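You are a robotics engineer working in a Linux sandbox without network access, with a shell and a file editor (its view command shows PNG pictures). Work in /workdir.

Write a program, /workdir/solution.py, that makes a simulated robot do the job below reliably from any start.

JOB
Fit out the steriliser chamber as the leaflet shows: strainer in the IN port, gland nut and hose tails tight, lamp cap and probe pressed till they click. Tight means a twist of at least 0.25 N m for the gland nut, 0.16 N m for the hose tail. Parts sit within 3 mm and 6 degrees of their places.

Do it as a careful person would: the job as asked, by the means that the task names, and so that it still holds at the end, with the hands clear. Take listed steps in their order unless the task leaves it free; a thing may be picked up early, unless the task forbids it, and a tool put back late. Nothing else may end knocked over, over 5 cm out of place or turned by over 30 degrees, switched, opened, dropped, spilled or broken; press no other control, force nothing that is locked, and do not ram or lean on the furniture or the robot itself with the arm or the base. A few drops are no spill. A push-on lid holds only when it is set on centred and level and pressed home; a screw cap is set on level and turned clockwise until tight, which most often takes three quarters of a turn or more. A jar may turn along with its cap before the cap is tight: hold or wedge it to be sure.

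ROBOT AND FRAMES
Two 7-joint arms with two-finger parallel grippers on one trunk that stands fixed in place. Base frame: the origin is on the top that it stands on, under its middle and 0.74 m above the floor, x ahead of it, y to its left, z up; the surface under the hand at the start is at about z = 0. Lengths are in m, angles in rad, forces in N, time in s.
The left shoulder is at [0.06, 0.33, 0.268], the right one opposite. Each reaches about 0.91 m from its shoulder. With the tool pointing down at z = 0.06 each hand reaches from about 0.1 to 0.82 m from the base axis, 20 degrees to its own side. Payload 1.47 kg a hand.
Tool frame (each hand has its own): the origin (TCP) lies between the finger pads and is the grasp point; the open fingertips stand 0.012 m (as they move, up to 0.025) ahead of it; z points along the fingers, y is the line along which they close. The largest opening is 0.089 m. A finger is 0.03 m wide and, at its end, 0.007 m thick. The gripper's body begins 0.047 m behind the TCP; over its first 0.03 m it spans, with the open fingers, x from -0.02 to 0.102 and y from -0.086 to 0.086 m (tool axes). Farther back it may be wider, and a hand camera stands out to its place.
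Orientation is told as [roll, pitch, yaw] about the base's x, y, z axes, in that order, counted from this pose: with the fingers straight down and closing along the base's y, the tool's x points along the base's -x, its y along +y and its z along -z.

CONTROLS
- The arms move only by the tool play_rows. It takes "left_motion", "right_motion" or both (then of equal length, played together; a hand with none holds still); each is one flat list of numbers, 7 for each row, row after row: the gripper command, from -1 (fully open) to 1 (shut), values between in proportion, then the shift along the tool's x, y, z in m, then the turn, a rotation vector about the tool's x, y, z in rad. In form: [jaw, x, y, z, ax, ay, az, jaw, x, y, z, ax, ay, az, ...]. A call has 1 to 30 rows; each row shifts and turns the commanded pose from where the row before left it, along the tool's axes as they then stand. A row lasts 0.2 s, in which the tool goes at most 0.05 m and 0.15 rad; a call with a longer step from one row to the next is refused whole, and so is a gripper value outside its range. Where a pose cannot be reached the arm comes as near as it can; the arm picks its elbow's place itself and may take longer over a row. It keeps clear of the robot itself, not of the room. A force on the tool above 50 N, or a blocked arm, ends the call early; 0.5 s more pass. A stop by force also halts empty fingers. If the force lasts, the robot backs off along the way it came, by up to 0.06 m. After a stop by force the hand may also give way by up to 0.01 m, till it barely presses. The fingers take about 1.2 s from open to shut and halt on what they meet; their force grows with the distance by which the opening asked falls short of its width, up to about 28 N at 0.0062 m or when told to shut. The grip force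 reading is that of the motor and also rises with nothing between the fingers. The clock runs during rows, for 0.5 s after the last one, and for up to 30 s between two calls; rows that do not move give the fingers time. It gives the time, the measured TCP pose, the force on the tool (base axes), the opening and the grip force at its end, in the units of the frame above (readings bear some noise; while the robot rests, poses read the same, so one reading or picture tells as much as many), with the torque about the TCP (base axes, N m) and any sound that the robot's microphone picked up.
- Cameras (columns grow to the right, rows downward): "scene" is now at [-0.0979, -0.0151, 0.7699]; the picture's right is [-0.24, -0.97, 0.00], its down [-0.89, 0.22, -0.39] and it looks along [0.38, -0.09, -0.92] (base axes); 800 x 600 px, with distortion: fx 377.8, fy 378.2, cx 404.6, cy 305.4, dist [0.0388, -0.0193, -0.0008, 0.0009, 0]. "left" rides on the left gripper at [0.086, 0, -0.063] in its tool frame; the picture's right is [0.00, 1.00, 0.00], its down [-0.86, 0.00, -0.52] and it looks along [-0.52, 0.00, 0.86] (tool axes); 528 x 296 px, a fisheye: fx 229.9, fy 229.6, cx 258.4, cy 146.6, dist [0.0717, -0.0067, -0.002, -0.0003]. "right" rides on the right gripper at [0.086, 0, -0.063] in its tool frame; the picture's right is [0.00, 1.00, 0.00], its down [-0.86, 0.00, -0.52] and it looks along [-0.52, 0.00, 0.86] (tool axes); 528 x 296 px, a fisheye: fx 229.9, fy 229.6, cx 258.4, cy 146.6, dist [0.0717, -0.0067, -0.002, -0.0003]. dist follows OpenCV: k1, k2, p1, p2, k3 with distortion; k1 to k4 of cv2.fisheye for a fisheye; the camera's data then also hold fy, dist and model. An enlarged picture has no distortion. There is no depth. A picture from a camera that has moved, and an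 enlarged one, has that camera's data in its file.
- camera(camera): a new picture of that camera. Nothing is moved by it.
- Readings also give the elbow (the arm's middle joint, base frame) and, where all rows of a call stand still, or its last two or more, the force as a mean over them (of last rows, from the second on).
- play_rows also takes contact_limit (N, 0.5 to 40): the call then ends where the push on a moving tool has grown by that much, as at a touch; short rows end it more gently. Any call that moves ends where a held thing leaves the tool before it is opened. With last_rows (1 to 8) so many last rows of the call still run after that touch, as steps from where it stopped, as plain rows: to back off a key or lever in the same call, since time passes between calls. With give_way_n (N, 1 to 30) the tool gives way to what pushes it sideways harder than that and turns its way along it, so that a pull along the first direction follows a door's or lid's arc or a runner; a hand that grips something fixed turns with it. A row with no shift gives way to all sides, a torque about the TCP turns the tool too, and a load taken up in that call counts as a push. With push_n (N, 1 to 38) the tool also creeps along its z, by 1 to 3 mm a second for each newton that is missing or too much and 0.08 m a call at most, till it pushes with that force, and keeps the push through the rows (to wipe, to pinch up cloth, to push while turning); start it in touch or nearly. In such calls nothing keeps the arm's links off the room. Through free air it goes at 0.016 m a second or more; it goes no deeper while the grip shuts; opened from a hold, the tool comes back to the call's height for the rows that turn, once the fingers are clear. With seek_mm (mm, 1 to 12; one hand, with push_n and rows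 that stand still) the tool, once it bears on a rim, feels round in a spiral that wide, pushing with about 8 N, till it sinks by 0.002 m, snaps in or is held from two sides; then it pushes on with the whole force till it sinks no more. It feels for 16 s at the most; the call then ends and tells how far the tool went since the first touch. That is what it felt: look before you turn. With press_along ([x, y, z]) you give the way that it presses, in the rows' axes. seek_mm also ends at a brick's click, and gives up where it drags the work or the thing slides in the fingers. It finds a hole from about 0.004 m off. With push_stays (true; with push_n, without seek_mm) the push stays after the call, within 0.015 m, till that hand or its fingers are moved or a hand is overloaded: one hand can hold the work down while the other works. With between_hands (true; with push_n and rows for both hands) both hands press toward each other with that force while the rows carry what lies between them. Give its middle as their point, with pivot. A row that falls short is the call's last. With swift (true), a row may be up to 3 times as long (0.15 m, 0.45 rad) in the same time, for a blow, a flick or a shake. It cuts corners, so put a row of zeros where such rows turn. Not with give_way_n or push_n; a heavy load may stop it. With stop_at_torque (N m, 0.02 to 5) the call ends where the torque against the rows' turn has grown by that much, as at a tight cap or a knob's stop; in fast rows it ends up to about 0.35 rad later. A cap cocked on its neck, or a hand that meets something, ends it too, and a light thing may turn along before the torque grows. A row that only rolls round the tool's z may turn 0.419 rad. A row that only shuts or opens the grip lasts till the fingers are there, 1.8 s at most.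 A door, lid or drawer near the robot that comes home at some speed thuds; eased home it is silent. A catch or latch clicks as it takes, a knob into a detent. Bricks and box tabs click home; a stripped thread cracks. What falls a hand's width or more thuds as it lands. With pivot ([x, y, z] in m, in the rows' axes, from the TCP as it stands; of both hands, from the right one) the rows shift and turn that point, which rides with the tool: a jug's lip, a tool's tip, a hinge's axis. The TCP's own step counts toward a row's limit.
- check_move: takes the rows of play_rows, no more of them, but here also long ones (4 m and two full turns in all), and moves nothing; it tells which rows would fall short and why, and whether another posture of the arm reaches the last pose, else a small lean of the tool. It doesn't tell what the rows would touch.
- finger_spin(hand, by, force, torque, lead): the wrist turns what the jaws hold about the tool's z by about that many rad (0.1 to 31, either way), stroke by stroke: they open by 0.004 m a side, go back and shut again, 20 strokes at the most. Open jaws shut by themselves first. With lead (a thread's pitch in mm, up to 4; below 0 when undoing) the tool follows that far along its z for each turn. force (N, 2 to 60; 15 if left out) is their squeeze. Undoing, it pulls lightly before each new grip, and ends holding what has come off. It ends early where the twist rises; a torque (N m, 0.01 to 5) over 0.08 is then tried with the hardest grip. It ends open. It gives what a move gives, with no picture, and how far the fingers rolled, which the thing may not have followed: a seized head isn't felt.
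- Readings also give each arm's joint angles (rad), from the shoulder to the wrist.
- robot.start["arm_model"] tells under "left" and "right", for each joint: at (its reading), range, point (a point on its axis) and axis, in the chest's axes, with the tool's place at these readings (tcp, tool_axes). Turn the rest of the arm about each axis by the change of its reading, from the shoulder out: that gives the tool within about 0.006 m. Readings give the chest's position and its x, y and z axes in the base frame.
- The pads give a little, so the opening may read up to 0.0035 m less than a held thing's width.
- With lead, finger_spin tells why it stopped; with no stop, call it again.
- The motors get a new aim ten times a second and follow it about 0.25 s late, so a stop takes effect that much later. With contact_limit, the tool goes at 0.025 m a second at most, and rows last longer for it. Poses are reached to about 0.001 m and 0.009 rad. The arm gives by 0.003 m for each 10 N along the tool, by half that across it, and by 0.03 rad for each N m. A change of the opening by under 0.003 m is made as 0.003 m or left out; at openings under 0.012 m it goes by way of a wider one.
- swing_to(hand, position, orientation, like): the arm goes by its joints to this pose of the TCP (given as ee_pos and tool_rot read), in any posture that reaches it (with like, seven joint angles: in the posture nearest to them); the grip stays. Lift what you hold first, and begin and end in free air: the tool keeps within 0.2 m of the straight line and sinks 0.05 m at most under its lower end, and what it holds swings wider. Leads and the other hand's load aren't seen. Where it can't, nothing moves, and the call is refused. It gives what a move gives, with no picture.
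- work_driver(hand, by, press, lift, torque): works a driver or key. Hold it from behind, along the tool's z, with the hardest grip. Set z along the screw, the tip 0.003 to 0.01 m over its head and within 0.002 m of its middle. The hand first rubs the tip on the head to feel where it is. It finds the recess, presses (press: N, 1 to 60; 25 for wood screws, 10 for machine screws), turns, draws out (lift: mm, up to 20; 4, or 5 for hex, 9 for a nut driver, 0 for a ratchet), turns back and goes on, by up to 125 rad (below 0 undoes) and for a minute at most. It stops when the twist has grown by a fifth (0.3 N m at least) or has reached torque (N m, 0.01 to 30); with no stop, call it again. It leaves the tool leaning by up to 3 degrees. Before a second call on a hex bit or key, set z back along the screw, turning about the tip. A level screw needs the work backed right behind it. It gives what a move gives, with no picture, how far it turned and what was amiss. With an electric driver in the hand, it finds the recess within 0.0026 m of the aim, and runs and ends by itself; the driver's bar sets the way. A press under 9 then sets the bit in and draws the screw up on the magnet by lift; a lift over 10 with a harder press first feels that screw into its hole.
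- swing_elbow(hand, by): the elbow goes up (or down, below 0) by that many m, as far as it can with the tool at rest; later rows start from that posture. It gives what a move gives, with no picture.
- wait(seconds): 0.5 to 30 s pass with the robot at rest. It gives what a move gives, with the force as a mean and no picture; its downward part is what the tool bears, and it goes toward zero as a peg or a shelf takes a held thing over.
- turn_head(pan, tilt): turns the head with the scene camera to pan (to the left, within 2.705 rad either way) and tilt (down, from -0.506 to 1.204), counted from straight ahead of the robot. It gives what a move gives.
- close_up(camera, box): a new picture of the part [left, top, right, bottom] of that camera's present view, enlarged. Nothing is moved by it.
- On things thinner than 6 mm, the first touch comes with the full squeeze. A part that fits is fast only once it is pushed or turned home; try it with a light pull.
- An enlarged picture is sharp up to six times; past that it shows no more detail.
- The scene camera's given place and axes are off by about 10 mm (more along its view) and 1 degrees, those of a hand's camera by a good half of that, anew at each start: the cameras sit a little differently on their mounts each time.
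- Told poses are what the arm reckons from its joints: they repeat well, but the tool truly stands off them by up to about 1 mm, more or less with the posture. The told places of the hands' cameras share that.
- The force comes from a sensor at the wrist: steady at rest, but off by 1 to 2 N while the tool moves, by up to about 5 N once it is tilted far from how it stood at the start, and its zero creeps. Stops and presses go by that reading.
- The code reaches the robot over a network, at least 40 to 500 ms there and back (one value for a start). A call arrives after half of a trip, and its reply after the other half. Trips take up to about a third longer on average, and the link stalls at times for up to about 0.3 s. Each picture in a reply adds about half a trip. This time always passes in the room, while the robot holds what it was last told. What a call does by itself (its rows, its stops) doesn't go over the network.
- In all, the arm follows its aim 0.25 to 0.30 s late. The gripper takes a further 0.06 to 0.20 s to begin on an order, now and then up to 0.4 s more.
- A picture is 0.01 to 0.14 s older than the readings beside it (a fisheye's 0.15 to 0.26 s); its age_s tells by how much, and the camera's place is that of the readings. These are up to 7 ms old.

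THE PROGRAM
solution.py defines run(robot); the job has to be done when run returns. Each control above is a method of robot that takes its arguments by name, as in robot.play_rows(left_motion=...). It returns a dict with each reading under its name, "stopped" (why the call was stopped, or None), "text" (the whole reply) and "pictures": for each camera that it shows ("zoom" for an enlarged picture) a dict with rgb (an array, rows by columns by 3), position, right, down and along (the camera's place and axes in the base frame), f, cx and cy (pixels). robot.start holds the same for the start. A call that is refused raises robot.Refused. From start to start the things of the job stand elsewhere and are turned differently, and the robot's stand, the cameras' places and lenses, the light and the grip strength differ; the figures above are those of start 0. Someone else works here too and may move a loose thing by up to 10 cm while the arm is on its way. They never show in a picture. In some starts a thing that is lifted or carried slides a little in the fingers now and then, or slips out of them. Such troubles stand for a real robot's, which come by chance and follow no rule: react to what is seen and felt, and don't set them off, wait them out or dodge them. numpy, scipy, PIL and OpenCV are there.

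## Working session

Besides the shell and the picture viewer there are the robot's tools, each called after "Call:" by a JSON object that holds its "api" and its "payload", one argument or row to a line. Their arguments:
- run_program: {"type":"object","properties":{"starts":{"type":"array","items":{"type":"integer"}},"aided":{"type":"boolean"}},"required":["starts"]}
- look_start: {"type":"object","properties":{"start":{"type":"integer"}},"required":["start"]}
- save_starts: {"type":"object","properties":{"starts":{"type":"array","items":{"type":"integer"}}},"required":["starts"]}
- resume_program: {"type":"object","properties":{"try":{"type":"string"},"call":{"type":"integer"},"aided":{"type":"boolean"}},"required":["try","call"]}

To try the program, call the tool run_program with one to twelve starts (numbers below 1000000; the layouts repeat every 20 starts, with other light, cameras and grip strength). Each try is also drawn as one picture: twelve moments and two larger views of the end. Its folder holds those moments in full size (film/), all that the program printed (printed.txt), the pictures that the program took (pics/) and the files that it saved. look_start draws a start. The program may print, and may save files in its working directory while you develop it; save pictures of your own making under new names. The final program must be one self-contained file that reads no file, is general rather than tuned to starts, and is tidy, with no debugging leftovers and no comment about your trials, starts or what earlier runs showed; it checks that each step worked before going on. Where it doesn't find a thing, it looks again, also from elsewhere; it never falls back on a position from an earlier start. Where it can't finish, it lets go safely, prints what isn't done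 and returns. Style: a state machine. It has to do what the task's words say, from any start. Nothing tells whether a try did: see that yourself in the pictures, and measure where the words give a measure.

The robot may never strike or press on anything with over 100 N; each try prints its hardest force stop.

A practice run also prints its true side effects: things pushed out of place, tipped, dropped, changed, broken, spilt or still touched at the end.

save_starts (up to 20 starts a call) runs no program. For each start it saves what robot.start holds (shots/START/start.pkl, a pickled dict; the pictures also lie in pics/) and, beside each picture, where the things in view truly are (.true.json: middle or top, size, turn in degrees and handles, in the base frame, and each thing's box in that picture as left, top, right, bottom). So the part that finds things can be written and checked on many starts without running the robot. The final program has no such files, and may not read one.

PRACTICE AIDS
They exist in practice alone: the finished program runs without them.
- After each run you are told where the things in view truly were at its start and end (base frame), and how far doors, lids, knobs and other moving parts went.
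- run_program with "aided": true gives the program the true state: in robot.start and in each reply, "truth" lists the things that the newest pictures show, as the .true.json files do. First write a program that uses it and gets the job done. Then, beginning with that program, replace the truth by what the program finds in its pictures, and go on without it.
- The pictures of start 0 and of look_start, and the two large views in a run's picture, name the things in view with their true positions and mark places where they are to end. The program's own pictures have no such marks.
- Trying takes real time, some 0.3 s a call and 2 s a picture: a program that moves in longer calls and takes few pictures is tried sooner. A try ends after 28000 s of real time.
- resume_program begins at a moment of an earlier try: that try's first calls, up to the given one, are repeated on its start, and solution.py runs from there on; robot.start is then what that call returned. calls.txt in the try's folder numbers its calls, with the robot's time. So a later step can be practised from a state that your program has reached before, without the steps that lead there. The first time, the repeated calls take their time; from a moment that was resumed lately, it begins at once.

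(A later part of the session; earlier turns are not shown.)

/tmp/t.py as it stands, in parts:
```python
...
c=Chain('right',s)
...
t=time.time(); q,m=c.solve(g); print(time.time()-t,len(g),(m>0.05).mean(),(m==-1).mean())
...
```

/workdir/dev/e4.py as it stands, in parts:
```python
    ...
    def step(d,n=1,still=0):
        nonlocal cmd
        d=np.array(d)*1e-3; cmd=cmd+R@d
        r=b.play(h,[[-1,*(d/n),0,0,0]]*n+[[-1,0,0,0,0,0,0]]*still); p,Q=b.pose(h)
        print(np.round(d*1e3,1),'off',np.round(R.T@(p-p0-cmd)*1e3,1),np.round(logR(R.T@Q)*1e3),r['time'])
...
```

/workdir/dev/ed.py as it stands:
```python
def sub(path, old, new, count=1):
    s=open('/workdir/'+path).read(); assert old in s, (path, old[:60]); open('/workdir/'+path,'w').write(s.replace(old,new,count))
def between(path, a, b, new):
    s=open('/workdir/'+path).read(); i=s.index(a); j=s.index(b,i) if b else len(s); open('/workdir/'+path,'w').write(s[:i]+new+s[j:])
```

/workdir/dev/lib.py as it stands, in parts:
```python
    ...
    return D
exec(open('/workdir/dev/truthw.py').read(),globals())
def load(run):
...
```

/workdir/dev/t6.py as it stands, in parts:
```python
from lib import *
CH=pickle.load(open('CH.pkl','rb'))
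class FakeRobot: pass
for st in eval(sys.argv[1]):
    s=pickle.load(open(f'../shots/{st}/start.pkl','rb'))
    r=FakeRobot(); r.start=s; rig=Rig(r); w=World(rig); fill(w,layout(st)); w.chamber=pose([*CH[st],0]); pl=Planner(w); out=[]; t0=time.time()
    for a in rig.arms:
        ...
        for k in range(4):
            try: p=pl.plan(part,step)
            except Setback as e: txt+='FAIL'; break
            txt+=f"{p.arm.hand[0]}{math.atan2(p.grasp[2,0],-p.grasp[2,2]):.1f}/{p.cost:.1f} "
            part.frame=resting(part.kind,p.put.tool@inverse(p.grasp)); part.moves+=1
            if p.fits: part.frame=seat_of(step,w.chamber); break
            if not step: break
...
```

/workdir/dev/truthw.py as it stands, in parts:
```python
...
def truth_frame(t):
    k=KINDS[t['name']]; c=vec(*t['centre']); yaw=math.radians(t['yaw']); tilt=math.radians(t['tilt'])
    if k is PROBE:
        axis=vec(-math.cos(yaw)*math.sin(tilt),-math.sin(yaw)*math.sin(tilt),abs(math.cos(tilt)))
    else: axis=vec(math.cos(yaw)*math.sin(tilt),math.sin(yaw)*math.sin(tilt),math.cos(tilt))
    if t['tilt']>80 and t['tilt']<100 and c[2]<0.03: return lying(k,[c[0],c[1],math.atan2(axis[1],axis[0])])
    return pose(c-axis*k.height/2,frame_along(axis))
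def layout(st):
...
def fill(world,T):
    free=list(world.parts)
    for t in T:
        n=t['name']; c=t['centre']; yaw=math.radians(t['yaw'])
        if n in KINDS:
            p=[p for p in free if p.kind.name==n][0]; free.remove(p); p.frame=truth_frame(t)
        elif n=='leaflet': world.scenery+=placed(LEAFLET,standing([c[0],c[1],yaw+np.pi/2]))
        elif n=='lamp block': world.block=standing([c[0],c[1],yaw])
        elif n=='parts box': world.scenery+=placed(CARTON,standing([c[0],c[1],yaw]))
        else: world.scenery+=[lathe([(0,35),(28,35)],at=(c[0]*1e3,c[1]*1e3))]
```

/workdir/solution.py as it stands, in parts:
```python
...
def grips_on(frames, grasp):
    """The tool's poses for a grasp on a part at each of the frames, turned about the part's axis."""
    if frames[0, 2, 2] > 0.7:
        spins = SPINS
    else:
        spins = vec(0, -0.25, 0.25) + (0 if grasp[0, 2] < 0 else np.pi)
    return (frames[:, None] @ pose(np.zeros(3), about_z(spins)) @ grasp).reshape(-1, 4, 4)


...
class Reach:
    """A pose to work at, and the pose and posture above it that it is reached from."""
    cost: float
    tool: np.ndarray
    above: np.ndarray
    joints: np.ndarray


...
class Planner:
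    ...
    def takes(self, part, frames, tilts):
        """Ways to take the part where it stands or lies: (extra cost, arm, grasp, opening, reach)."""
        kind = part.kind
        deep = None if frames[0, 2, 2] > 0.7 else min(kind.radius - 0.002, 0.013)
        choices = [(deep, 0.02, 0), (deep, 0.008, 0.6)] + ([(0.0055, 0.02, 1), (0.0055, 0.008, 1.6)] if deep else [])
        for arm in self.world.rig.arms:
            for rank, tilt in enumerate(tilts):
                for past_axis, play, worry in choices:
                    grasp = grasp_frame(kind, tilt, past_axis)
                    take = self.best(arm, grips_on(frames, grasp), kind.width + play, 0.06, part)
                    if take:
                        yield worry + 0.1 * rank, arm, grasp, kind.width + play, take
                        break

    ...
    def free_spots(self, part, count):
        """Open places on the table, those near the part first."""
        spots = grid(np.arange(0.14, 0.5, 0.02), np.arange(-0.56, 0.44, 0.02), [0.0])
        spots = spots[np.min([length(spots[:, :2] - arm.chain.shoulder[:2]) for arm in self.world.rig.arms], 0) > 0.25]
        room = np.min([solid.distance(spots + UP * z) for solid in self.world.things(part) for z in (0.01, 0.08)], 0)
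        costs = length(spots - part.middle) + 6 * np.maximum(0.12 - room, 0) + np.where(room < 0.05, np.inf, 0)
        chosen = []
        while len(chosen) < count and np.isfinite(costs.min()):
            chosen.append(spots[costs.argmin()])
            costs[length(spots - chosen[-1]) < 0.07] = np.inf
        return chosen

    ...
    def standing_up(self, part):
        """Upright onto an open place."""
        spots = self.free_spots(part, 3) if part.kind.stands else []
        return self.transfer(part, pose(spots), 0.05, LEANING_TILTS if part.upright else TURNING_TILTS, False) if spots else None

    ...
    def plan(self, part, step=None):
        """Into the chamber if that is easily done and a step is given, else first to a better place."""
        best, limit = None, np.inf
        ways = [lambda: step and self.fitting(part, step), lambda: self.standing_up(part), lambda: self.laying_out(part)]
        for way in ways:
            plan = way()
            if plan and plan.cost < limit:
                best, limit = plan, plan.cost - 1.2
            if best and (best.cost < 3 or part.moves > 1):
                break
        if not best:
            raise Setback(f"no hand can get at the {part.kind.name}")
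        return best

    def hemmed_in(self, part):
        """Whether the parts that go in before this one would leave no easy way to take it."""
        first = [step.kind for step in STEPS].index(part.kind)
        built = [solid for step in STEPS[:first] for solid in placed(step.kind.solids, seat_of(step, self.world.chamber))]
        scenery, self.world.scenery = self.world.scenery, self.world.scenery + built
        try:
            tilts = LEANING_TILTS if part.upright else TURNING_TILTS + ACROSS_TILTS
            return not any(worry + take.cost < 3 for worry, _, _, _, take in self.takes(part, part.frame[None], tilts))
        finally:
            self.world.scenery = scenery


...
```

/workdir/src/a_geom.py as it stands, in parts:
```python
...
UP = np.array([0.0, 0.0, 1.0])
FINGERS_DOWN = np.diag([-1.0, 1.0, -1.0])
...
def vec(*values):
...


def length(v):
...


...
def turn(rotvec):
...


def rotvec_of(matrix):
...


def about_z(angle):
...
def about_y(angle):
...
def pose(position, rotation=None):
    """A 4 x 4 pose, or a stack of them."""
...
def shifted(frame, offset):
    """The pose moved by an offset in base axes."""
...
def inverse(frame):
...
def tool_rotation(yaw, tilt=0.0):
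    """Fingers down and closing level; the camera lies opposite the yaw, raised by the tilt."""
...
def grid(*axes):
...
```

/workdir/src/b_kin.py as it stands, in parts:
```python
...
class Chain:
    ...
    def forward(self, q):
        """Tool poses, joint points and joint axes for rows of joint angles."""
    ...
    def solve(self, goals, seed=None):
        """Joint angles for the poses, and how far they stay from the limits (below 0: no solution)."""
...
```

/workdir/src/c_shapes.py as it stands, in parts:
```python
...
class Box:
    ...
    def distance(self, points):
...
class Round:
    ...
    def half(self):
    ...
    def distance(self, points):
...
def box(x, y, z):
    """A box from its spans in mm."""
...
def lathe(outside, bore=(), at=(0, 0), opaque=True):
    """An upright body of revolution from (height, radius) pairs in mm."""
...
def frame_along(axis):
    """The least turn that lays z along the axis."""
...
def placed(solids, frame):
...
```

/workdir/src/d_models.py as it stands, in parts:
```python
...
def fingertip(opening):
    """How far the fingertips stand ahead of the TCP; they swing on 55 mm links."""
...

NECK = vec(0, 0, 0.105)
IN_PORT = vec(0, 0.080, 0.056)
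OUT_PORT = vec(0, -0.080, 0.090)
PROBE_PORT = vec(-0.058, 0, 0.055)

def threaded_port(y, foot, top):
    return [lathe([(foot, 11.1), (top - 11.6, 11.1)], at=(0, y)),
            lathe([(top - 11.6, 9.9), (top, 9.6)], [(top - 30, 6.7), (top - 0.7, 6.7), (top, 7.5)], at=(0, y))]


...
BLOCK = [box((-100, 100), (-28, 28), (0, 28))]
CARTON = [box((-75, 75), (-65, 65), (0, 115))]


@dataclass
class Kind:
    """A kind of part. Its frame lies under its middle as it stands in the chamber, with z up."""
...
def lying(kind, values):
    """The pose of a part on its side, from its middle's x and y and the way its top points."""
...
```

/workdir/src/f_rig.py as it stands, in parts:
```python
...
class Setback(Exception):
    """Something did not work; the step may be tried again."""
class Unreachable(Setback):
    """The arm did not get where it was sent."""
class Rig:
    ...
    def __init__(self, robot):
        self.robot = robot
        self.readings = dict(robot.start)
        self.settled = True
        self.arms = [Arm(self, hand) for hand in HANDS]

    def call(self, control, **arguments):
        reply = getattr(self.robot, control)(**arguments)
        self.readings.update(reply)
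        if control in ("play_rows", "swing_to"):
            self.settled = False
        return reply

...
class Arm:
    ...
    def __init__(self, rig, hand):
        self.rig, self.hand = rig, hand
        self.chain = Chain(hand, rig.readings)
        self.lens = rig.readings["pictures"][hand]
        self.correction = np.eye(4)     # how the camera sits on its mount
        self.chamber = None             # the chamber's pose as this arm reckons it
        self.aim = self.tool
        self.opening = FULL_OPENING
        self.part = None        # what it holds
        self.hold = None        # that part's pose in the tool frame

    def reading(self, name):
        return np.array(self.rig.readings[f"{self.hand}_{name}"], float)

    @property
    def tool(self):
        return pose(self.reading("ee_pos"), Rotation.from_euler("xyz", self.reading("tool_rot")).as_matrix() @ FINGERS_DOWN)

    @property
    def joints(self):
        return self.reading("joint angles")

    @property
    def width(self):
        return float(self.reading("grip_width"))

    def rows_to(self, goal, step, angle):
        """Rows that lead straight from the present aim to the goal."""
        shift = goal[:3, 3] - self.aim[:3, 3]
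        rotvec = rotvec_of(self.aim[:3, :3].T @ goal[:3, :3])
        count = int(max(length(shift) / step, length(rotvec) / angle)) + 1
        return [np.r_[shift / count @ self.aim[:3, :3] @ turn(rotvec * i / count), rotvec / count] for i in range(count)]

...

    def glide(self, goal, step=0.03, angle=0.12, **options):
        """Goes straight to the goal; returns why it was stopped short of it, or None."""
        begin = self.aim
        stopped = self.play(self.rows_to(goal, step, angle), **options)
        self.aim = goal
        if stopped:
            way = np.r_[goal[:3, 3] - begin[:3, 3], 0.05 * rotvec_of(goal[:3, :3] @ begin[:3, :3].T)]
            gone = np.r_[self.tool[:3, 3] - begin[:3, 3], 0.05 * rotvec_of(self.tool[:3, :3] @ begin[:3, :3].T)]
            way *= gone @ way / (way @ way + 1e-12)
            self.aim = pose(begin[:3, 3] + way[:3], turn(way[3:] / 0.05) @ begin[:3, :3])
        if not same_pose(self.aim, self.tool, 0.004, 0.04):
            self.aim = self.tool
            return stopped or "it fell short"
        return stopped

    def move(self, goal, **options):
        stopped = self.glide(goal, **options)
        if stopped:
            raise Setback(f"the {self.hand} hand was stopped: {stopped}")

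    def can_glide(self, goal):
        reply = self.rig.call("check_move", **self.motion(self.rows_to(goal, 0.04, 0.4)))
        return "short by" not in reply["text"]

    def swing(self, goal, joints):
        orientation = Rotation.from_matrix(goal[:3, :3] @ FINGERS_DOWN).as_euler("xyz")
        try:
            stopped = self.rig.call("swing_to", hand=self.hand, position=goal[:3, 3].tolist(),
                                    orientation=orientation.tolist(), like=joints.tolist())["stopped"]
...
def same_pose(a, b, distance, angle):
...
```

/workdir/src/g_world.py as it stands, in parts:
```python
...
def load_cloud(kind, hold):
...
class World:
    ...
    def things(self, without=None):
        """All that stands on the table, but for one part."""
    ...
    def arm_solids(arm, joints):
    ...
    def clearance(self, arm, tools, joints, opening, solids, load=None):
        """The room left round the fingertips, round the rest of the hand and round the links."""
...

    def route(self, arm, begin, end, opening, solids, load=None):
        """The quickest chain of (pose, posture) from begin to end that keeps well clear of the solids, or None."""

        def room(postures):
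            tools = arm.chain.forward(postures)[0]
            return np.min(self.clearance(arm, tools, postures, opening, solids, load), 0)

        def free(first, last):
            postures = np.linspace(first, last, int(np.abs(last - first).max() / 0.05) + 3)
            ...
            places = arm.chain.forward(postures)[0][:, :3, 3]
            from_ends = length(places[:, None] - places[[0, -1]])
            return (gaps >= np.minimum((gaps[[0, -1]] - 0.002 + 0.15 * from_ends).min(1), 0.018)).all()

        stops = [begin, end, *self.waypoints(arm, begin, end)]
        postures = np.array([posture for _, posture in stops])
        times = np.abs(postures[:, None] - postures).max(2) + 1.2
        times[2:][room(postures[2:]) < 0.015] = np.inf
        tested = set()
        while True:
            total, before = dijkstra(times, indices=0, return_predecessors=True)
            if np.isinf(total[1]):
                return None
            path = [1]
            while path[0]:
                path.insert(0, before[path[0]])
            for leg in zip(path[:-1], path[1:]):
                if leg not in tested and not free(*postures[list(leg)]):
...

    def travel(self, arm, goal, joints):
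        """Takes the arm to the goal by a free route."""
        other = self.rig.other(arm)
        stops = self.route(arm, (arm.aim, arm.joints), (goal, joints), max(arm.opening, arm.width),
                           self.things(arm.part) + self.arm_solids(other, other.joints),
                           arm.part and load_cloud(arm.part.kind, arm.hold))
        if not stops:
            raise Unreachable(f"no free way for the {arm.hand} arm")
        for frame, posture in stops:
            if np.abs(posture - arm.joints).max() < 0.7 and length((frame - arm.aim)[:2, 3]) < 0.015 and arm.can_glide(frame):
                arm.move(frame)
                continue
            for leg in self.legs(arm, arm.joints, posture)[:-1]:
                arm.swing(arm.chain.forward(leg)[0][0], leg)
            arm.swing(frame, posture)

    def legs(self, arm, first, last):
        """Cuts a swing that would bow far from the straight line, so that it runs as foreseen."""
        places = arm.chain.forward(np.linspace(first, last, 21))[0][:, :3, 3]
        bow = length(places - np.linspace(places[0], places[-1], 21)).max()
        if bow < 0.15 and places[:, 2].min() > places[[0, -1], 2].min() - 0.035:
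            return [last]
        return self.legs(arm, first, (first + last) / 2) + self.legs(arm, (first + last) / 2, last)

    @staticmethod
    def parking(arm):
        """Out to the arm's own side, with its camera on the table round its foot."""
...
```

```bash
cd /workdir/dev && python3 - <<'E'
from ed import *
between('src/d_models.py','@dataclass\nclass Kind:',None,'''LEVEL = np.pi / 2


@dataclass
class Kind:
    """A kind of part. Its frame lies under its middle as it stands in the chamber, with z up."""
    name: str
    solids: list
    width: float        # across the place where it is gripped
    zone: tuple         # heights between which it may be gripped
    tip: float          # height of the fingertips in a grip from above
    leans: tuple        # angles from upright at which it can come to rest
    stands: bool = True
    squeeze: float = 0.007

    @property
    def height(self):
        return max(solid.frame[2, 3] + solid.half[2] for solid in self.solids)

    @property
    def radius(self):
        return max(solid.half[0] for solid in self.solids)

    def lowest(self, frame):
        """The height of its lowest point at a pose."""
        heights, radii = np.vstack([solid.outside + [solid.frame[2, 3], 0] for solid in self.solids]).T
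        return frame[2, 3] + (heights * frame[2, 2] - radii * length(frame[2, :2])).min()

    def middle(self, frame):
        return frame[..., :3, 3] + frame[..., :3, 2] * self.height / 2

    def resting(self, place, lean=0.0, bearing=0.0):
        """Its pose on a level surface, with its middle over the place and its top leaning toward the bearing."""
        frame = pose(place, about_z(bearing) @ about_y(lean) @ about_z(np.pi)) @ pose(-UP * self.height / 2)
        return shifted(frame, UP * (place[2] - self.lowest(frame)))

    def settled(self, frame, floor=0.0):
        """The pose of rest that is nearest to the frame."""
        lean, bearing = attitude(frame)
        return self.resting([*self.middle(frame)[:2], floor], min(self.leans, key=lambda rest: abs(rest - lean)), bearing)


def attitude(frame):
    """How far the frame's z leans from upright, and toward which bearing."""
    return math.atan2(length(frame[:2, 2]), frame[2, 2]), math.atan2(frame[1, 2], frame[0, 2])


SLEEVE = Kind("quartz sleeve", [lathe([(0, 9.5), (2, 11), (100, 11)], [(100, 9)], opaque=False)],
              0.022, (0.08, 0.1), 0.0895, (0, LEVEL), stands=False)
SEAL = Kind("sleeve seal", [lathe([(0, 16.5), (8, 16.5)], [(0, 11.3), (7, 11.3), (8, 12.3)])],
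            0.033, (0, 0.008), 0.002, (0,), squeeze=0.004)
NUT = Kind("gland nut", [lathe([(0, 24.6), (20, 24.6), (22, 23.8)], [(0, 11.6), (21.3, 11.6), (22, 12.4)])],
           0.050, (0, 0.022), 0.004, (0, LEVEL, np.pi))
LAMP = Kind("purple lamp", [lathe([(0, 7.5), (119, 7.5)])], 0.015, (0.1, 0.119), 0.105, (0, LEVEL), stands=False)
CAP = Kind("lamp cap", [lathe([(0, 14), (27.5, 14), (31, 10)])], 0.028, (0.002, 0.027), 0.008, (0, LEVEL, np.pi))
STRAINER = Kind("inlet strainer", [lathe([(0, 6), (32, 6)])], 0.012, (0.018, 0.032), 0.021, (0, LEVEL))
TAIL = Kind("hose tail", [lathe([(0, 16), (19, 16)], [(0, 10.5), (12, 10.5)]), lathe([(19, 15.3), (23.5, 5.8)]),
                          lathe([(23.5, 6), (39.6, 6.35), (46, 5.4)], [(30, 4.45), (46, 4.45)])],
            0.032, (0, 0.019), 0.003, (0, LEVEL, 1.945))
PROBE = Kind("temperature probe", [lathe([(0, 2.5), (21, 2.5)]), lathe([(21, 9.5), (41, 9.5), (45, 7)])],
             0.019, (0.022, 0.043), 0.028, (LEVEL, 1.25, np.pi), stands=False)


@dataclass
class Step:
    """One step of the leaflet; the heights are those of the part's foot."""
    name: str
    kind: Kind
    place: tuple        # in the chamber's frame
    entry: float        # where it first meets the chamber
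    inside: float       # below this it is past the rim
    deep: float         # how far the fingers take it
    home: float         # where it ends
    press: bool = False
    torque: float = 0.0
    pitch: float = 0.0


STEPS = [Step("quartz sleeve in the neck", SLEEVE, NECK, 0.105, 0.095, 0.018, 0.018),
         Step("seal over the sleeve", SEAL, NECK, 0.118, 0.118, 0.112, 0.105),
         Step("gland nut tight", NUT, NECK, 0.118, 0.1045, 0.097, 0.097, torque=0.37, pitch=0.002),
         Step("lamp in the sleeve", LAMP, NECK, 0.119, 0.105, 0.022, 0.022),
         Step("lamp cap clicked on", CAP, NECK, 0.141, 0.132, 0.118, 0.118, press=True),
         Step("strainer in the IN port", STRAINER, IN_PORT, 0.056, 0.048, 0.0365, 0.034),
         Step("hose tail tight on IN", TAIL, IN_PORT, 0.066, 0.0545, 0.050, 0.050, torque=0.26, pitch=0.0015),
         Step("hose tail tight on OUT", TAIL, OUT_PORT, 0.090, 0.0885, 0.084, 0.084, torque=0.26, pitch=0.0015),
         Step("probe clicked in", PROBE, PROBE_PORT, 0.055, 0.051, 0.038, 0.034, press=True)]


def seat_of(step, chamber):
    return chamber @ pose([*step.place, step.home])


@dataclass(eq=False)
class Part:
    kind: Kind
    frame: np.ndarray = None
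    fitted: bool = False
    moves: int = 0      # how often it was set down on the table

    @property
    def upright(self):
        return self.frame[2, 2] > 0.7

    @property
    def inverted(self):
        return self.frame[2, 2] < -0.7

    @property
    def middle(self):
        return self.kind.middle(self.frame)
''')
between('src/d_models.py','NECK = vec','\n\n\ndef threaded','NECK, IN_PORT, OUT_PORT, PROBE_PORT = (0, 0), (0, 0.080), (0, -0.080), (-0.058, 0)')
sub('src/d_models.py','CARTON = [box((-75, 75), (-65, 65), (0, 115))]\n\n\nLEVEL','LEVEL')

# ---- rig
sub('src/f_rig.py','''        self.settled = True
        self.arms =''','''        self.settled = True
        self.clicks = 0
        self.arms =''')
sub('src/f_rig.py','''        if control in ("play_rows", "swing_to"):
            self.settled = False
''','''        self.clicks += any(sound in str(reply.get("heard")) for sound in ("snap", "click"))
        if control in ("play_rows", "swing_to", "turn_head"):
            self.settled = False
''')
between('src/f_rig.py','    def glide(self','    def can_glide','''    def glide(self, goal, step=0.03, angle=0.12, **options):
        """Goes straight to the goal; returns why it was stopped short of it, or None."""
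        begin = self.aim
        stopped = self.play(self.rows_to(goal, step, angle), **options)
        self.aim = goal
        if stopped and "measured" in stopped:
            self.aim = self.tool
        elif stopped:
            way = np.r_[goal[:3, 3] - begin[:3, 3], 0.05 * rotvec_of(goal[:3, :3] @ begin[:3, :3].T)]
            gone = np.r_[self.tool[:3, 3] - begin[:3, 3], 0.05 * rotvec_of(self.tool[:3, :3] @ begin[:3, :3].T)]
            way *= gone @ way / (way @ way + 1e-12)
            self.aim = pose(begin[:3, 3] + way[:3], turn(way[3:] / 0.05) @ begin[:3, :3])
        if not same_pose(self.aim, self.tool, 0.002 + 0.0004 * length(self.force), 0.04):
            self.aim = self.tool
        return stopped

    def move(self, goal, **options):
        """Goes straight to the goal through free air."""
        for _ in range(2):
            stopped = self.glide(goal, **options)
            if stopped:
                raise Setback(f"the {self.hand} hand {stopped}")
            if self.aim is goal:
                return
        if not same_pose(goal, self.tool, 0.005, 0.06):
            raise Unreachable(f"the {self.hand} hand fell short")

''')
sub('src/f_rig.py','''    def rows_to(''','''    @property
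    def force(self):
        return self.reading("contact_force")

    def rows_to(''')
sub('src/f_rig.py','''            self.aim = self.tool
            raise Unreachable(f"the {self.hand} arm's swing fell short: {stopped}")''','''            self.aim = self.tool
            raise (Setback if stopped else Unreachable)(f"the {self.hand} arm's swing fell short: {stopped}")''')

# ---- world
sub('src/g_world.py','def route(self, arm, begin, end, opening, solids, load=None):','def route(self, arm, begin, end, opening, solids, load=None, barred=()):')
sub('src/g_world.py','''        tested = set()
''','''        for leg in barred:
            times[np.ix_(*[np.abs(postures - posture).max(1) < 0.2 for posture in leg])] = np.inf
        tested = set()
''')
between('src/g_world.py','    def travel(self','    def legs(','''    def travel(self, arm, goal, joints):
        """Takes the arm to the goal by a free route, and by another where the robot refuses that."""
        other, barred = self.rig.other(arm), []
        solids = self.things(arm.part) + self.arm_solids(other, other.joints)
        load = arm.part and load_cloud(arm.part.kind, arm.hold)
        while len(barred) < 3:
            stops = self.route(arm, (arm.aim, arm.joints), (goal, joints), max(arm.opening, arm.width), solids, load, barred)
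            if not stops:
                break
            try:
                for frame, posture in stops:
                    self.go(arm, frame, posture)
                return
            except Unreachable:
                barred.append((arm.joints, posture))
        raise Unreachable(f"no free way for the {arm.hand} arm")

    def go(self, arm, frame, posture):
        if np.abs(posture - arm.joints).max() < 0.7 and length((frame - arm.aim)[:2, 3]) < 0.015 and arm.can_glide(frame):
            arm.move(frame)
            return
        for leg in self.legs(arm, arm.joints, posture)[:-1]:
            arm.swing(arm.chain.forward(leg)[0][0], leg)
        arm.swing(frame, posture)

''')
E
cat > ../src/h_plan.py <<'E'


# ---------------------------------------------------------------- choosing grips

SPINS = np.arange(24) * np.pi / 12
LEANING_TILTS = (0, -0.2, -0.35, -0.5, -0.62, 0.2, 0.35, 0.5)
TURNING_TILTS = (-1.02, 1.02, 0.56, -0.56, 0.72, -0.72, 1.12)
ACROSS_TILTS = tuple(side * (LEVEL + lean) for lean in (0, -0.25, 0.25, -0.5, 0.5) for side in (1, -1))


def grasp_frame(kind, frame, tilt, past_axis):
    """The tool's pose in the frame of a part that rests like the given one, leaning from its axis by the tilt.

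    On a lying part, the deeper corner of the pads reaches so far past its axis."""
    rotation, tip = tool_rotation(0, tilt), fingertip(kind.width)
    if past_axis:
        point = vec(0, 0, tip - (past_axis - 0.0152 * abs(math.cos(tilt))) / abs(math.sin(tilt)))
        along = np.linspace(-0.03, 0.03, 121)
        on_pad = point + along[:, None] * rotation[2]
        touching = (np.abs(on_pad[:, 0]) < 0.014) & (on_pad[:, 2] < tip)
        height = np.mean(kind.zone) - along[touching].mean()
    else:
        point = vec(-(0.012 if kind is SEAL else 0.008) * np.clip(tilt / 0.3, -1, 1), 0, tip)
        height = kind.tip if frame[2, 2] > 0 else kind.height - kind.zone[1] + 0.004
    if abs(tilt) < 1.3:
        corners = (np.array([[-0.0152, 0, tip], [0.0152, 0, tip]]) - point) @ rotation[2]
        height = max(height, 0.002 - corners.min())
    grasp = pose(UP * height - rotation @ point, rotation)
    return pose(UP * kind.height, FINGERS_DOWN) @ grasp if frame[2, 2] < -0.7 else grasp


def grips_on(frames, grasp):
    """The tool's poses for a grasp on a part at each of the frames, turned about the part's axis."""
    if abs(frames[0, 2, 2]) > 0.7:
        spins = SPINS
    else:
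        spins = vec(0, -0.25, 0.25) + (0 if grasp[0, 2] < 0 else np.pi)
    return (frames[:, None] @ pose(np.zeros(3), about_z(spins)) @ grasp).reshape(-1, 4, 4)


@dataclass
class Reach:
    """A pose to work at, and the pose and posture above it that it is reached from."""
    cost: float
    tool: np.ndarray
    above: np.ndarray
    joints: np.ndarray


@dataclass
class Target:
    """Poses that a part may be put at, from how far above, and whether they lie in the chamber."""
    frames: np.ndarray
    rise: float
    fits: bool = False


@dataclass
class Plan:
    cost: float
    arm: Arm
    grasp: np.ndarray
    opening: float
    take: Reach
    put: Reach
    target: Target


class Planner:
    def __init__(self, world):
        self.world = world
        self.shunned = []       # (arm, pose, extra cost) where something went wrong

    def obstacles(self, arm, without):
        other = self.world.rig.other(arm)
        return self.world.things(without) + self.world.arm_solids(other, self.world.parking(other)[1])

    def best(self, arm, tools, opening, rise=None, without=None, after=None):
        """The cheapest of the poses, or None; it is reached from so far above, or else along the fingers."""
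        solids = self.obstacles(arm, without)
        ways = UP * 0.015 - 0.06 * tools[:, :3, 2] if rise is None else np.tile(UP * rise, (len(tools), 1))
        low, margin = arm.chain.solve(tools)
        high, high_margin = arm.chain.solve(shifted(tools, ways), low)
        margin = np.minimum(margin, high_margin)
        costs = np.where(margin > 0.03, 3 * np.maximum(0.4 - margin, 0), np.inf) + length(tools[:, :3, 3] - arm.chain.shoulder)
        costs += 0.12 * np.abs(high - (arm.joints if after is None else after)).max(1)
        for who, frame, extra in self.shunned:
            if who is arm:
                near = length(tools[:, :3, 3] - frame[:3, 3]) < 0.03
                costs[near & (length(rotvec_of(tools[:, :3, :3] @ frame[:3, :3].T)) < 0.4)] += extra
        for share in (0, 0.4, 1):
            good = np.isfinite(costs)
            if not good.any():
                return None
            tips, rest, links = self.world.clearance(arm, shifted(tools, ways * share)[good],
                                                     (low + share * (high - low))[good], opening, solids)
            crowded = 100 * np.maximum(0.008 - tips, 0) + 60 * np.maximum(0.02 - rest, 0) + 20 * np.maximum(0.03 - links, 0)
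            costs[good] += np.where((tips > 0.0008) & (rest > 0.004) & (links > 0), crowded / (1 + 3 * share), np.inf)
        i = costs.argmin()
        return Reach(costs[i], tools[i], shifted(tools[i], ways[i]), high[i]) if np.isfinite(costs[i]) else None

    @staticmethod
    def lift_for(part):
        """A part that stands in a hole has to come straight up."""
        return 0.075 if part.upright and part.frame[2, 3] > 0.003 else None

    def takes(self, part, frames, tilts):
        """Ways to take the part where it stands or lies: (extra cost, arm, grasp, opening, reach)."""
        kind = part.kind
        deep = None if abs(frames[0, 2, 2]) > 0.7 else min(kind.radius - 0.002, 0.013)
        choices = [(deep, 0.02, 0), (deep, 0.008, 0.6)] + ([(0.0055, 0.02, 1), (0.0055, 0.008, 1.6)] if deep else [])
        for arm in self.world.rig.arms:
            for rank, tilt in enumerate(tilts):
                for past_axis, play, worry in choices:
                    grasp = grasp_frame(kind, frames[0], tilt, past_axis)
                    take = self.best(arm, grips_on(frames, grasp), kind.width + play, self.lift_for(part), part)
                    if take:
                        yield worry + 0.1 * rank, arm, grasp, kind.width + play, take
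                        break

    def put(self, arm, part, grasp, target, after=None):
        return self.best(arm, grips_on(target.frames, grasp), part.kind.width + 0.008, target.rise, part, after)

    def transfer(self, part, target, tilts):
        """The best way to take the part and put it at the target, or None."""
        plans = []
        for worry, arm, grasp, opening, take in self.takes(part, part.frame[None], tilts):
            put = self.put(arm, part, grasp, target, take.joints)
            if put:
                plans.append(Plan(worry + take.cost + put.cost, arm, grasp, opening, take, put, target))
        for plan in sorted(plans, key=lambda plan: plan.cost):
            arm, over_part = plan.arm, (plan.take.above, plan.take.joints)
            solids, load = self.obstacles(arm, part), load_cloud(part.kind, inverse(plan.grasp))
            if (self.world.route(arm, self.world.parking(arm), over_part, plan.opening, solids)
                    and self.world.route(arm, over_part, (plan.put.above, plan.put.joints), part.kind.width, solids, load)):
                return plan
        return None

    def free_spots(self, part, count):
        """Open places on the table, those near the part first."""
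        spots = grid(np.arange(0.14, 0.5, 0.02), np.arange(-0.56, 0.44, 0.02), [0.0])
        spots = spots[np.min([length(spots[:, :2] - arm.chain.shoulder[:2]) for arm in self.world.rig.arms], 0) > 0.25]
        room = np.min([solid.distance(spots + UP * z) for solid in self.world.things(part) for z in (0.01, 0.08)], 0)
        room -= max(part.kind.height / 2 - 0.025, 0)
        costs = length(spots - part.middle) + 6 * np.maximum(0.12 - room, 0) + np.where(room < 0.05, np.inf, 0)
        chosen = []
        while len(chosen) < count and np.isfinite(costs.min()):
            chosen.append(spots[costs.argmin()])
            costs[length(spots - chosen[-1]) < 0.07] = np.inf
        return chosen

    def fitting(self, part, step):
        """Straight into the chamber; a leaning hand may have to let a long part slide the last of its way."""
        if part.inverted or (part.kind.stands and not part.upright):
            return None
        tilts = TURNING_TILTS if not part.upright else (0,) if part.kind.stands else LEANING_TILTS
        for short in (0, 0.012) if step.entry - step.deep > 0.05 else (0,):
            seat = self.world.chamber @ pose([*step.place, step.deep + short])
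            plan = self.transfer(part, Target(seat[None], step.entry - seat[2, 3] + 0.014, True), tilts)
            if plan:
                return plan
        return None

    def standing_up(self, part):
        """Upright onto an open place."""
        spots = self.free_spots(part, 3) if part.kind.stands and not part.inverted else []
        return spots and self.transfer(part, Target(pose(spots), 0.05), LEANING_TILTS if part.upright else TURNING_TILTS)

    def laying_out(self, part):
        """Lying onto an open place, turned so that a leaning hand can take it."""
        goals = []
        for spot in [] if part.upright else self.free_spots(part, 3):
            frames = np.array([part.kind.resting(spot, LEVEL, bearing) for bearing in SPINS[::2]])
            goals += [part.kind.settled(take.tool @ inverse(grasp))
                      for worry, _, grasp, _, take in self.takes(part, frames, TURNING_TILTS[:2]) if worry + take.cost < 1.6]
        return goals and self.transfer(part, Target(np.array(goals), 0.05), TURNING_TILTS if part.inverted else ACROSS_TILTS)

    def plan(self, part, step=None):
        """Into the chamber if that is easily done and a step is given, else first to a better place."""
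        best, limit = None, np.inf
        ways = [lambda: step and self.fitting(part, step), lambda: self.standing_up(part), lambda: self.laying_out(part)]
        for way in ways:
            plan = way()
            if plan and plan.cost < limit:
                best, limit = plan, plan.cost - 1.2
            if best and (best.cost < 3 or part.moves > 1):
                break
        return best

    def hemmed_in(self, part):
        """Whether the parts that go in before this one would leave no easy way to take it."""
        first = [step.kind for step in STEPS].index(part.kind)
        built = [solid for step in STEPS[:first] for solid in placed(step.kind.solids, seat_of(step, self.world.chamber))]
        scenery, self.world.scenery = self.world.scenery, self.world.scenery + built
        try:
            tilts = LEANING_TILTS if part.upright else TURNING_TILTS + ACROSS_TILTS
            return not any(worry + take.cost < 3 for worry, _, _, _, take in self.takes(part, part.frame[None], tilts))
        finally:
            self.world.scenery = scenery
E
python3 - <<'E'
from ed import *
sub('dev/truthw.py',"return lying(k,[c[0],c[1],math.atan2(axis[1],axis[0])])","return k.resting([c[0],c[1],0],LEVEL,math.atan2(axis[1],axis[0]))")
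sub('dev/truthw.py',"placed(CARTON,","placed([box((-75, 75), (-65, 65), (0, 115))],")
sub('dev/truthw.py',"    return pose(c-axis*k.height/2,frame_along(axis))","    if t['tilt']<3 and abs(c[2]-k.height/2)<0.002: return pose(c*[1,1,0])\n    return pose(c-axis*k.height/2,about_z(math.atan2(axis[1],axis[0]))@about_y(math.acos(axis[2]))@about_z(np.pi))")
sub('dev/t6.py',"""            try: p=pl.plan(part,step)
            except Setback as e: txt+='FAIL'; break""","""            p=pl.plan(part,step)
            if not p: txt+='FAIL'; break""")
sub('dev/t6.py',"resting(part.kind,p.put","part.kind.settled(p.put")
sub('dev/t6.py',"if p.fits","if p.target.fits")
E
(python3 t6.py "range(0,10)" > /tmp/a.txt &) ; python3 t6.py "range(10,20)" > /tmp/b.txt; sleep 20; cat /tmp/a.txt /tmp/b.txt
```

```text
0 slee:l-0.2/1.7 |seal:r0.0/1.2 |nut:r-0.5/1.2 r0.0/1.8 |lamp:l0.0/1.1 |cap:r0.0/2.0 |stra:l-0.5/1.3 r0.0/2.1 |tail:r1.0/2.5 r0.0/1.9 |tail:l1.3/2.2 l1.0/2.1 r0.0/1.6 |prob:l-1.6/1.2 r-1.0/2.3  53
1 slee:l0.0/1.6 |seal:l0.0/1.3 |nut:r0.0/1.1 |lamp:l0.0/1.0 |cap:r0.0/1.2 |stra:r0.0/2.1 |tail:l1.6/3.6 l1.0/1.8 l0.0/2.0 |tail:r-1.8/1.5 r1.0/1.9 r0.0/1.3 |prob:r-1.0/2.4  33
2 slee:l-0.2/1.8 |seal:l0.0/2.6 |nut:l0.0/1.5 |lamp:l-0.2/1.3 |cap:l0.2/2.6 r0.0/1.1 |stra:r0.0/2.1 |tail:r-0.6/3.1 r0.0/2.3 |tail:r1.0/1.8 r0.0/1.3 |prob:l-1.8/2.2 r-1.0/2.3  63
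3 slee:l0.0/1.6 |seal:r0.0/1.3 |nut:l0.0/1.4 |lamp:l0.0/1.1 |cap:r0.0/1.5 |stra:r0.0/2.1 |tail:r1.0/2.2 r0.0/1.6 |tail:r1.0/1.9 r0.0/1.0 |prob:l1.0/1.9  30
4 EARLY tail:r1.3/3.7 |slee:l0.0/1.7 |seal:l0.0/1.4 |nut:r-0.5/1.1 r0.0/1.7 |lamp:l0.0/1.2 |cap:r-0.5/1.6 r0.0/1.8 |stra:r0.0/2.1 |tail:r1.0/2.0 r0.0/1.6 |tail:r1.0/2.1 r0.0/1.6 |prob:r-0.7/1.9  59
5 slee:l-0.3/2.2 |seal:r0.0/1.0 |nut:r0.0/1.5 |lamp:r0.0/1.2 |cap:r0.0/2.1 |stra:r0.0/1.9 |tail:r1.0/3.4 r0.0/1.8 |tail:r1.0/2.4 r0.0/1.9 |prob:l1.0/2.4  30
6 slee:l0.0/1.6 |seal:r-0.5/1.3 r0.0/1.5 |nut:r-0.5/1.3 r0.0/1.8 |lamp:l0.0/1.1 |cap:r-0.6/2.4 r0.0/1.8 |stra:l0.0/2.4 |tail:l1.0/1.9 l0.0/2.0 |tail:r1.0/2.3 r0.0/1.0 |prob:r-1.0/2.4  39
7 slee:l-0.3/2.3 |seal:r-0.5/2.3 r0.0/1.6 |nut:r0.0/1.1 |lamp:l-0.3/1.5 |cap:r-0.6/2.1 r0.0/1.8 |stra:l0.0/1.9 |tail:r-1.8/1.8 r1.0/1.6 r0.0/1.5 |tail:l1.8/2.1 r1.0/1.9 r0.0/1.0 |prob:l1.0/2.2  42
8 slee:l0.0/1.7 |seal:r-0.5/2.5 r0.0/1.6 |nut:r-0.5/2.0 r0.0/1.6 |lamp:l0.0/1.2 |cap:r0.0/1.0 |stra:l0.0/2.3 |tail:r1.0/1.6 r0.0/1.6 |tail:r1.0/1.5 r0.0/1.1 |prob:r-1.0/2.0  24
9 slee:r0.0/1.7 |seal:r0.0/1.1 |nut:r0.0/1.0 |lamp:r0.0/1.2 |cap:r0.0/1.1 |stra:r0.0/2.0 |tail:r1.0/2.6 r0.0/1.6 |tail:r-2.1/1.9 r1.6/1.1 r1.1/3.5 r0.0/1.0 |prob:l1.3/2.8 l1.0/1.9  46
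10 EARLY seal:r0.3/3.2 |slee:l0.0/1.4 |seal:r0.0/1.3 |nut:r-0.5/1.8 l0.0/1.4 |lamp:l0.0/1.1 |cap:r-0.5/1.2 r0.0/2.0 |stra:l0.0/1.8 |tail:l1.0/2.8 l0.0/1.8 |tail:l1.0/1.7 r0.0/1.2 |prob:r1.6/1.5 l-1.0/1.9  43
11 slee:l-0.3/2.0 |seal:r-0.6/3.3 r0.0/1.7 |nut:r0.3/2.5 r0.0/1.1 |lamp:r0.0/1.3 |cap:r0.0/1.0 |stra:l0.0/2.1 |tail:l1.3/2.4 l1.0/1.8 l0.0/1.9 |tail:l1.8/3.1 r1.0/1.8 r0.0/1.1 |prob:r-1.0/2.1  49
12 slee:l0.0/1.7 |seal:r-0.5/1.7 r0.0/1.7 |nut:r0.0/1.0 |lamp:l0.0/1.2 |cap:r0.0/2.2 |stra:r0.0/2.1 |tail:r1.0/1.5 r0.0/1.6 |tail:r-0.6/3.4 r0.0/1.6 |prob:l1.0/2.1  33
13 slee:r0.0/1.9 |seal:r0.0/1.3 |nut:r0.0/1.9 |lamp:r0.0/1.3 |cap:r0.0/1.8 |stra:r0.0/2.5 |tail:r1.3/1.2 r1.3/1.2 r1.1/3.5 l0.0/1.7 |tail:r1.6/1.5 r1.0/1.7 r0.0/1.0 |prob:l1.0/2.0  78
14 slee:l-0.2/1.7 |seal:r-0.5/1.6 r0.0/1.7 |nut:l0.0/1.3 |lamp:l0.0/1.1 |cap:r0.0/1.2 |stra:l-0.6/1.4 l0.0/2.5 |tail:r1.6/1.9 r1.0/2.0 l0.0/2.2 |tail:r1.6/3.2 r1.0/1.8 r0.0/1.0 |prob:r-1.6/1.4 r-1.0/2.0  68
15 slee:l0.0/1.6 |seal:r0.0/2.5 |nut:r-0.5/1.7 r0.0/1.8 |lamp:l0.0/1.1 |cap:r0.0/1.4 |stra:l0.0/1.9 |tail:r1.6/2.9 r1.0/2.5 r0.0/1.6 |tail:r1.0/1.8 r0.0/1.1 |prob:l-1.6/1.4 l-1.0/2.1  49
16 slee:l-0.2/1.6 |seal:l0.0/1.8 |nut:r-0.5/1.9 l0.0/1.7 |lamp:l-0.3/1.3 |cap:r0.0/1.3 |stra:l0.0/1.8 |tail:l1.0/2.3 l0.0/1.7 |tail:l1.0/3.0 r0.0/1.4 |prob:r1.1/2.5  26
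17 slee:l0.0/1.7 |seal:r0.0/1.0 |nut:r0.0/1.5 |lamp:r0.0/1.2 |cap:r-0.6/2.4 r0.0/1.6 |stra:l0.0/2.0 |tail:r-2.1/2.4 r1.0/1.6 r0.0/1.5 |tail:r1.0/1.8 r0.0/1.3 |prob:l1.0/1.7  35
18 slee:l-0.2/1.6 |seal:r0.0/1.4 |nut:r0.0/1.1 |lamp:l-0.2/1.2 |cap:l0.0/1.6 |stra:l0.0/2.8 |tail:l1.0/2.0 r0.0/1.7 |tail:l-0.6/2.3 r0.0/1.1 |prob:l-0.6/2.8  22
19 EARLY prob:FAIL|slee:r0.0/1.8 |seal:r0.0/1.1 |nut:r0.0/1.9 |lamp:r0.0/1.2 |cap:r0.0/1.3 |stra:r0.0/2.2 |tail:l-0.6/1.8 r0.0/1.7 |tail:l1.0/2.9 r0.0/0.9 |prob:FAIL 36
```

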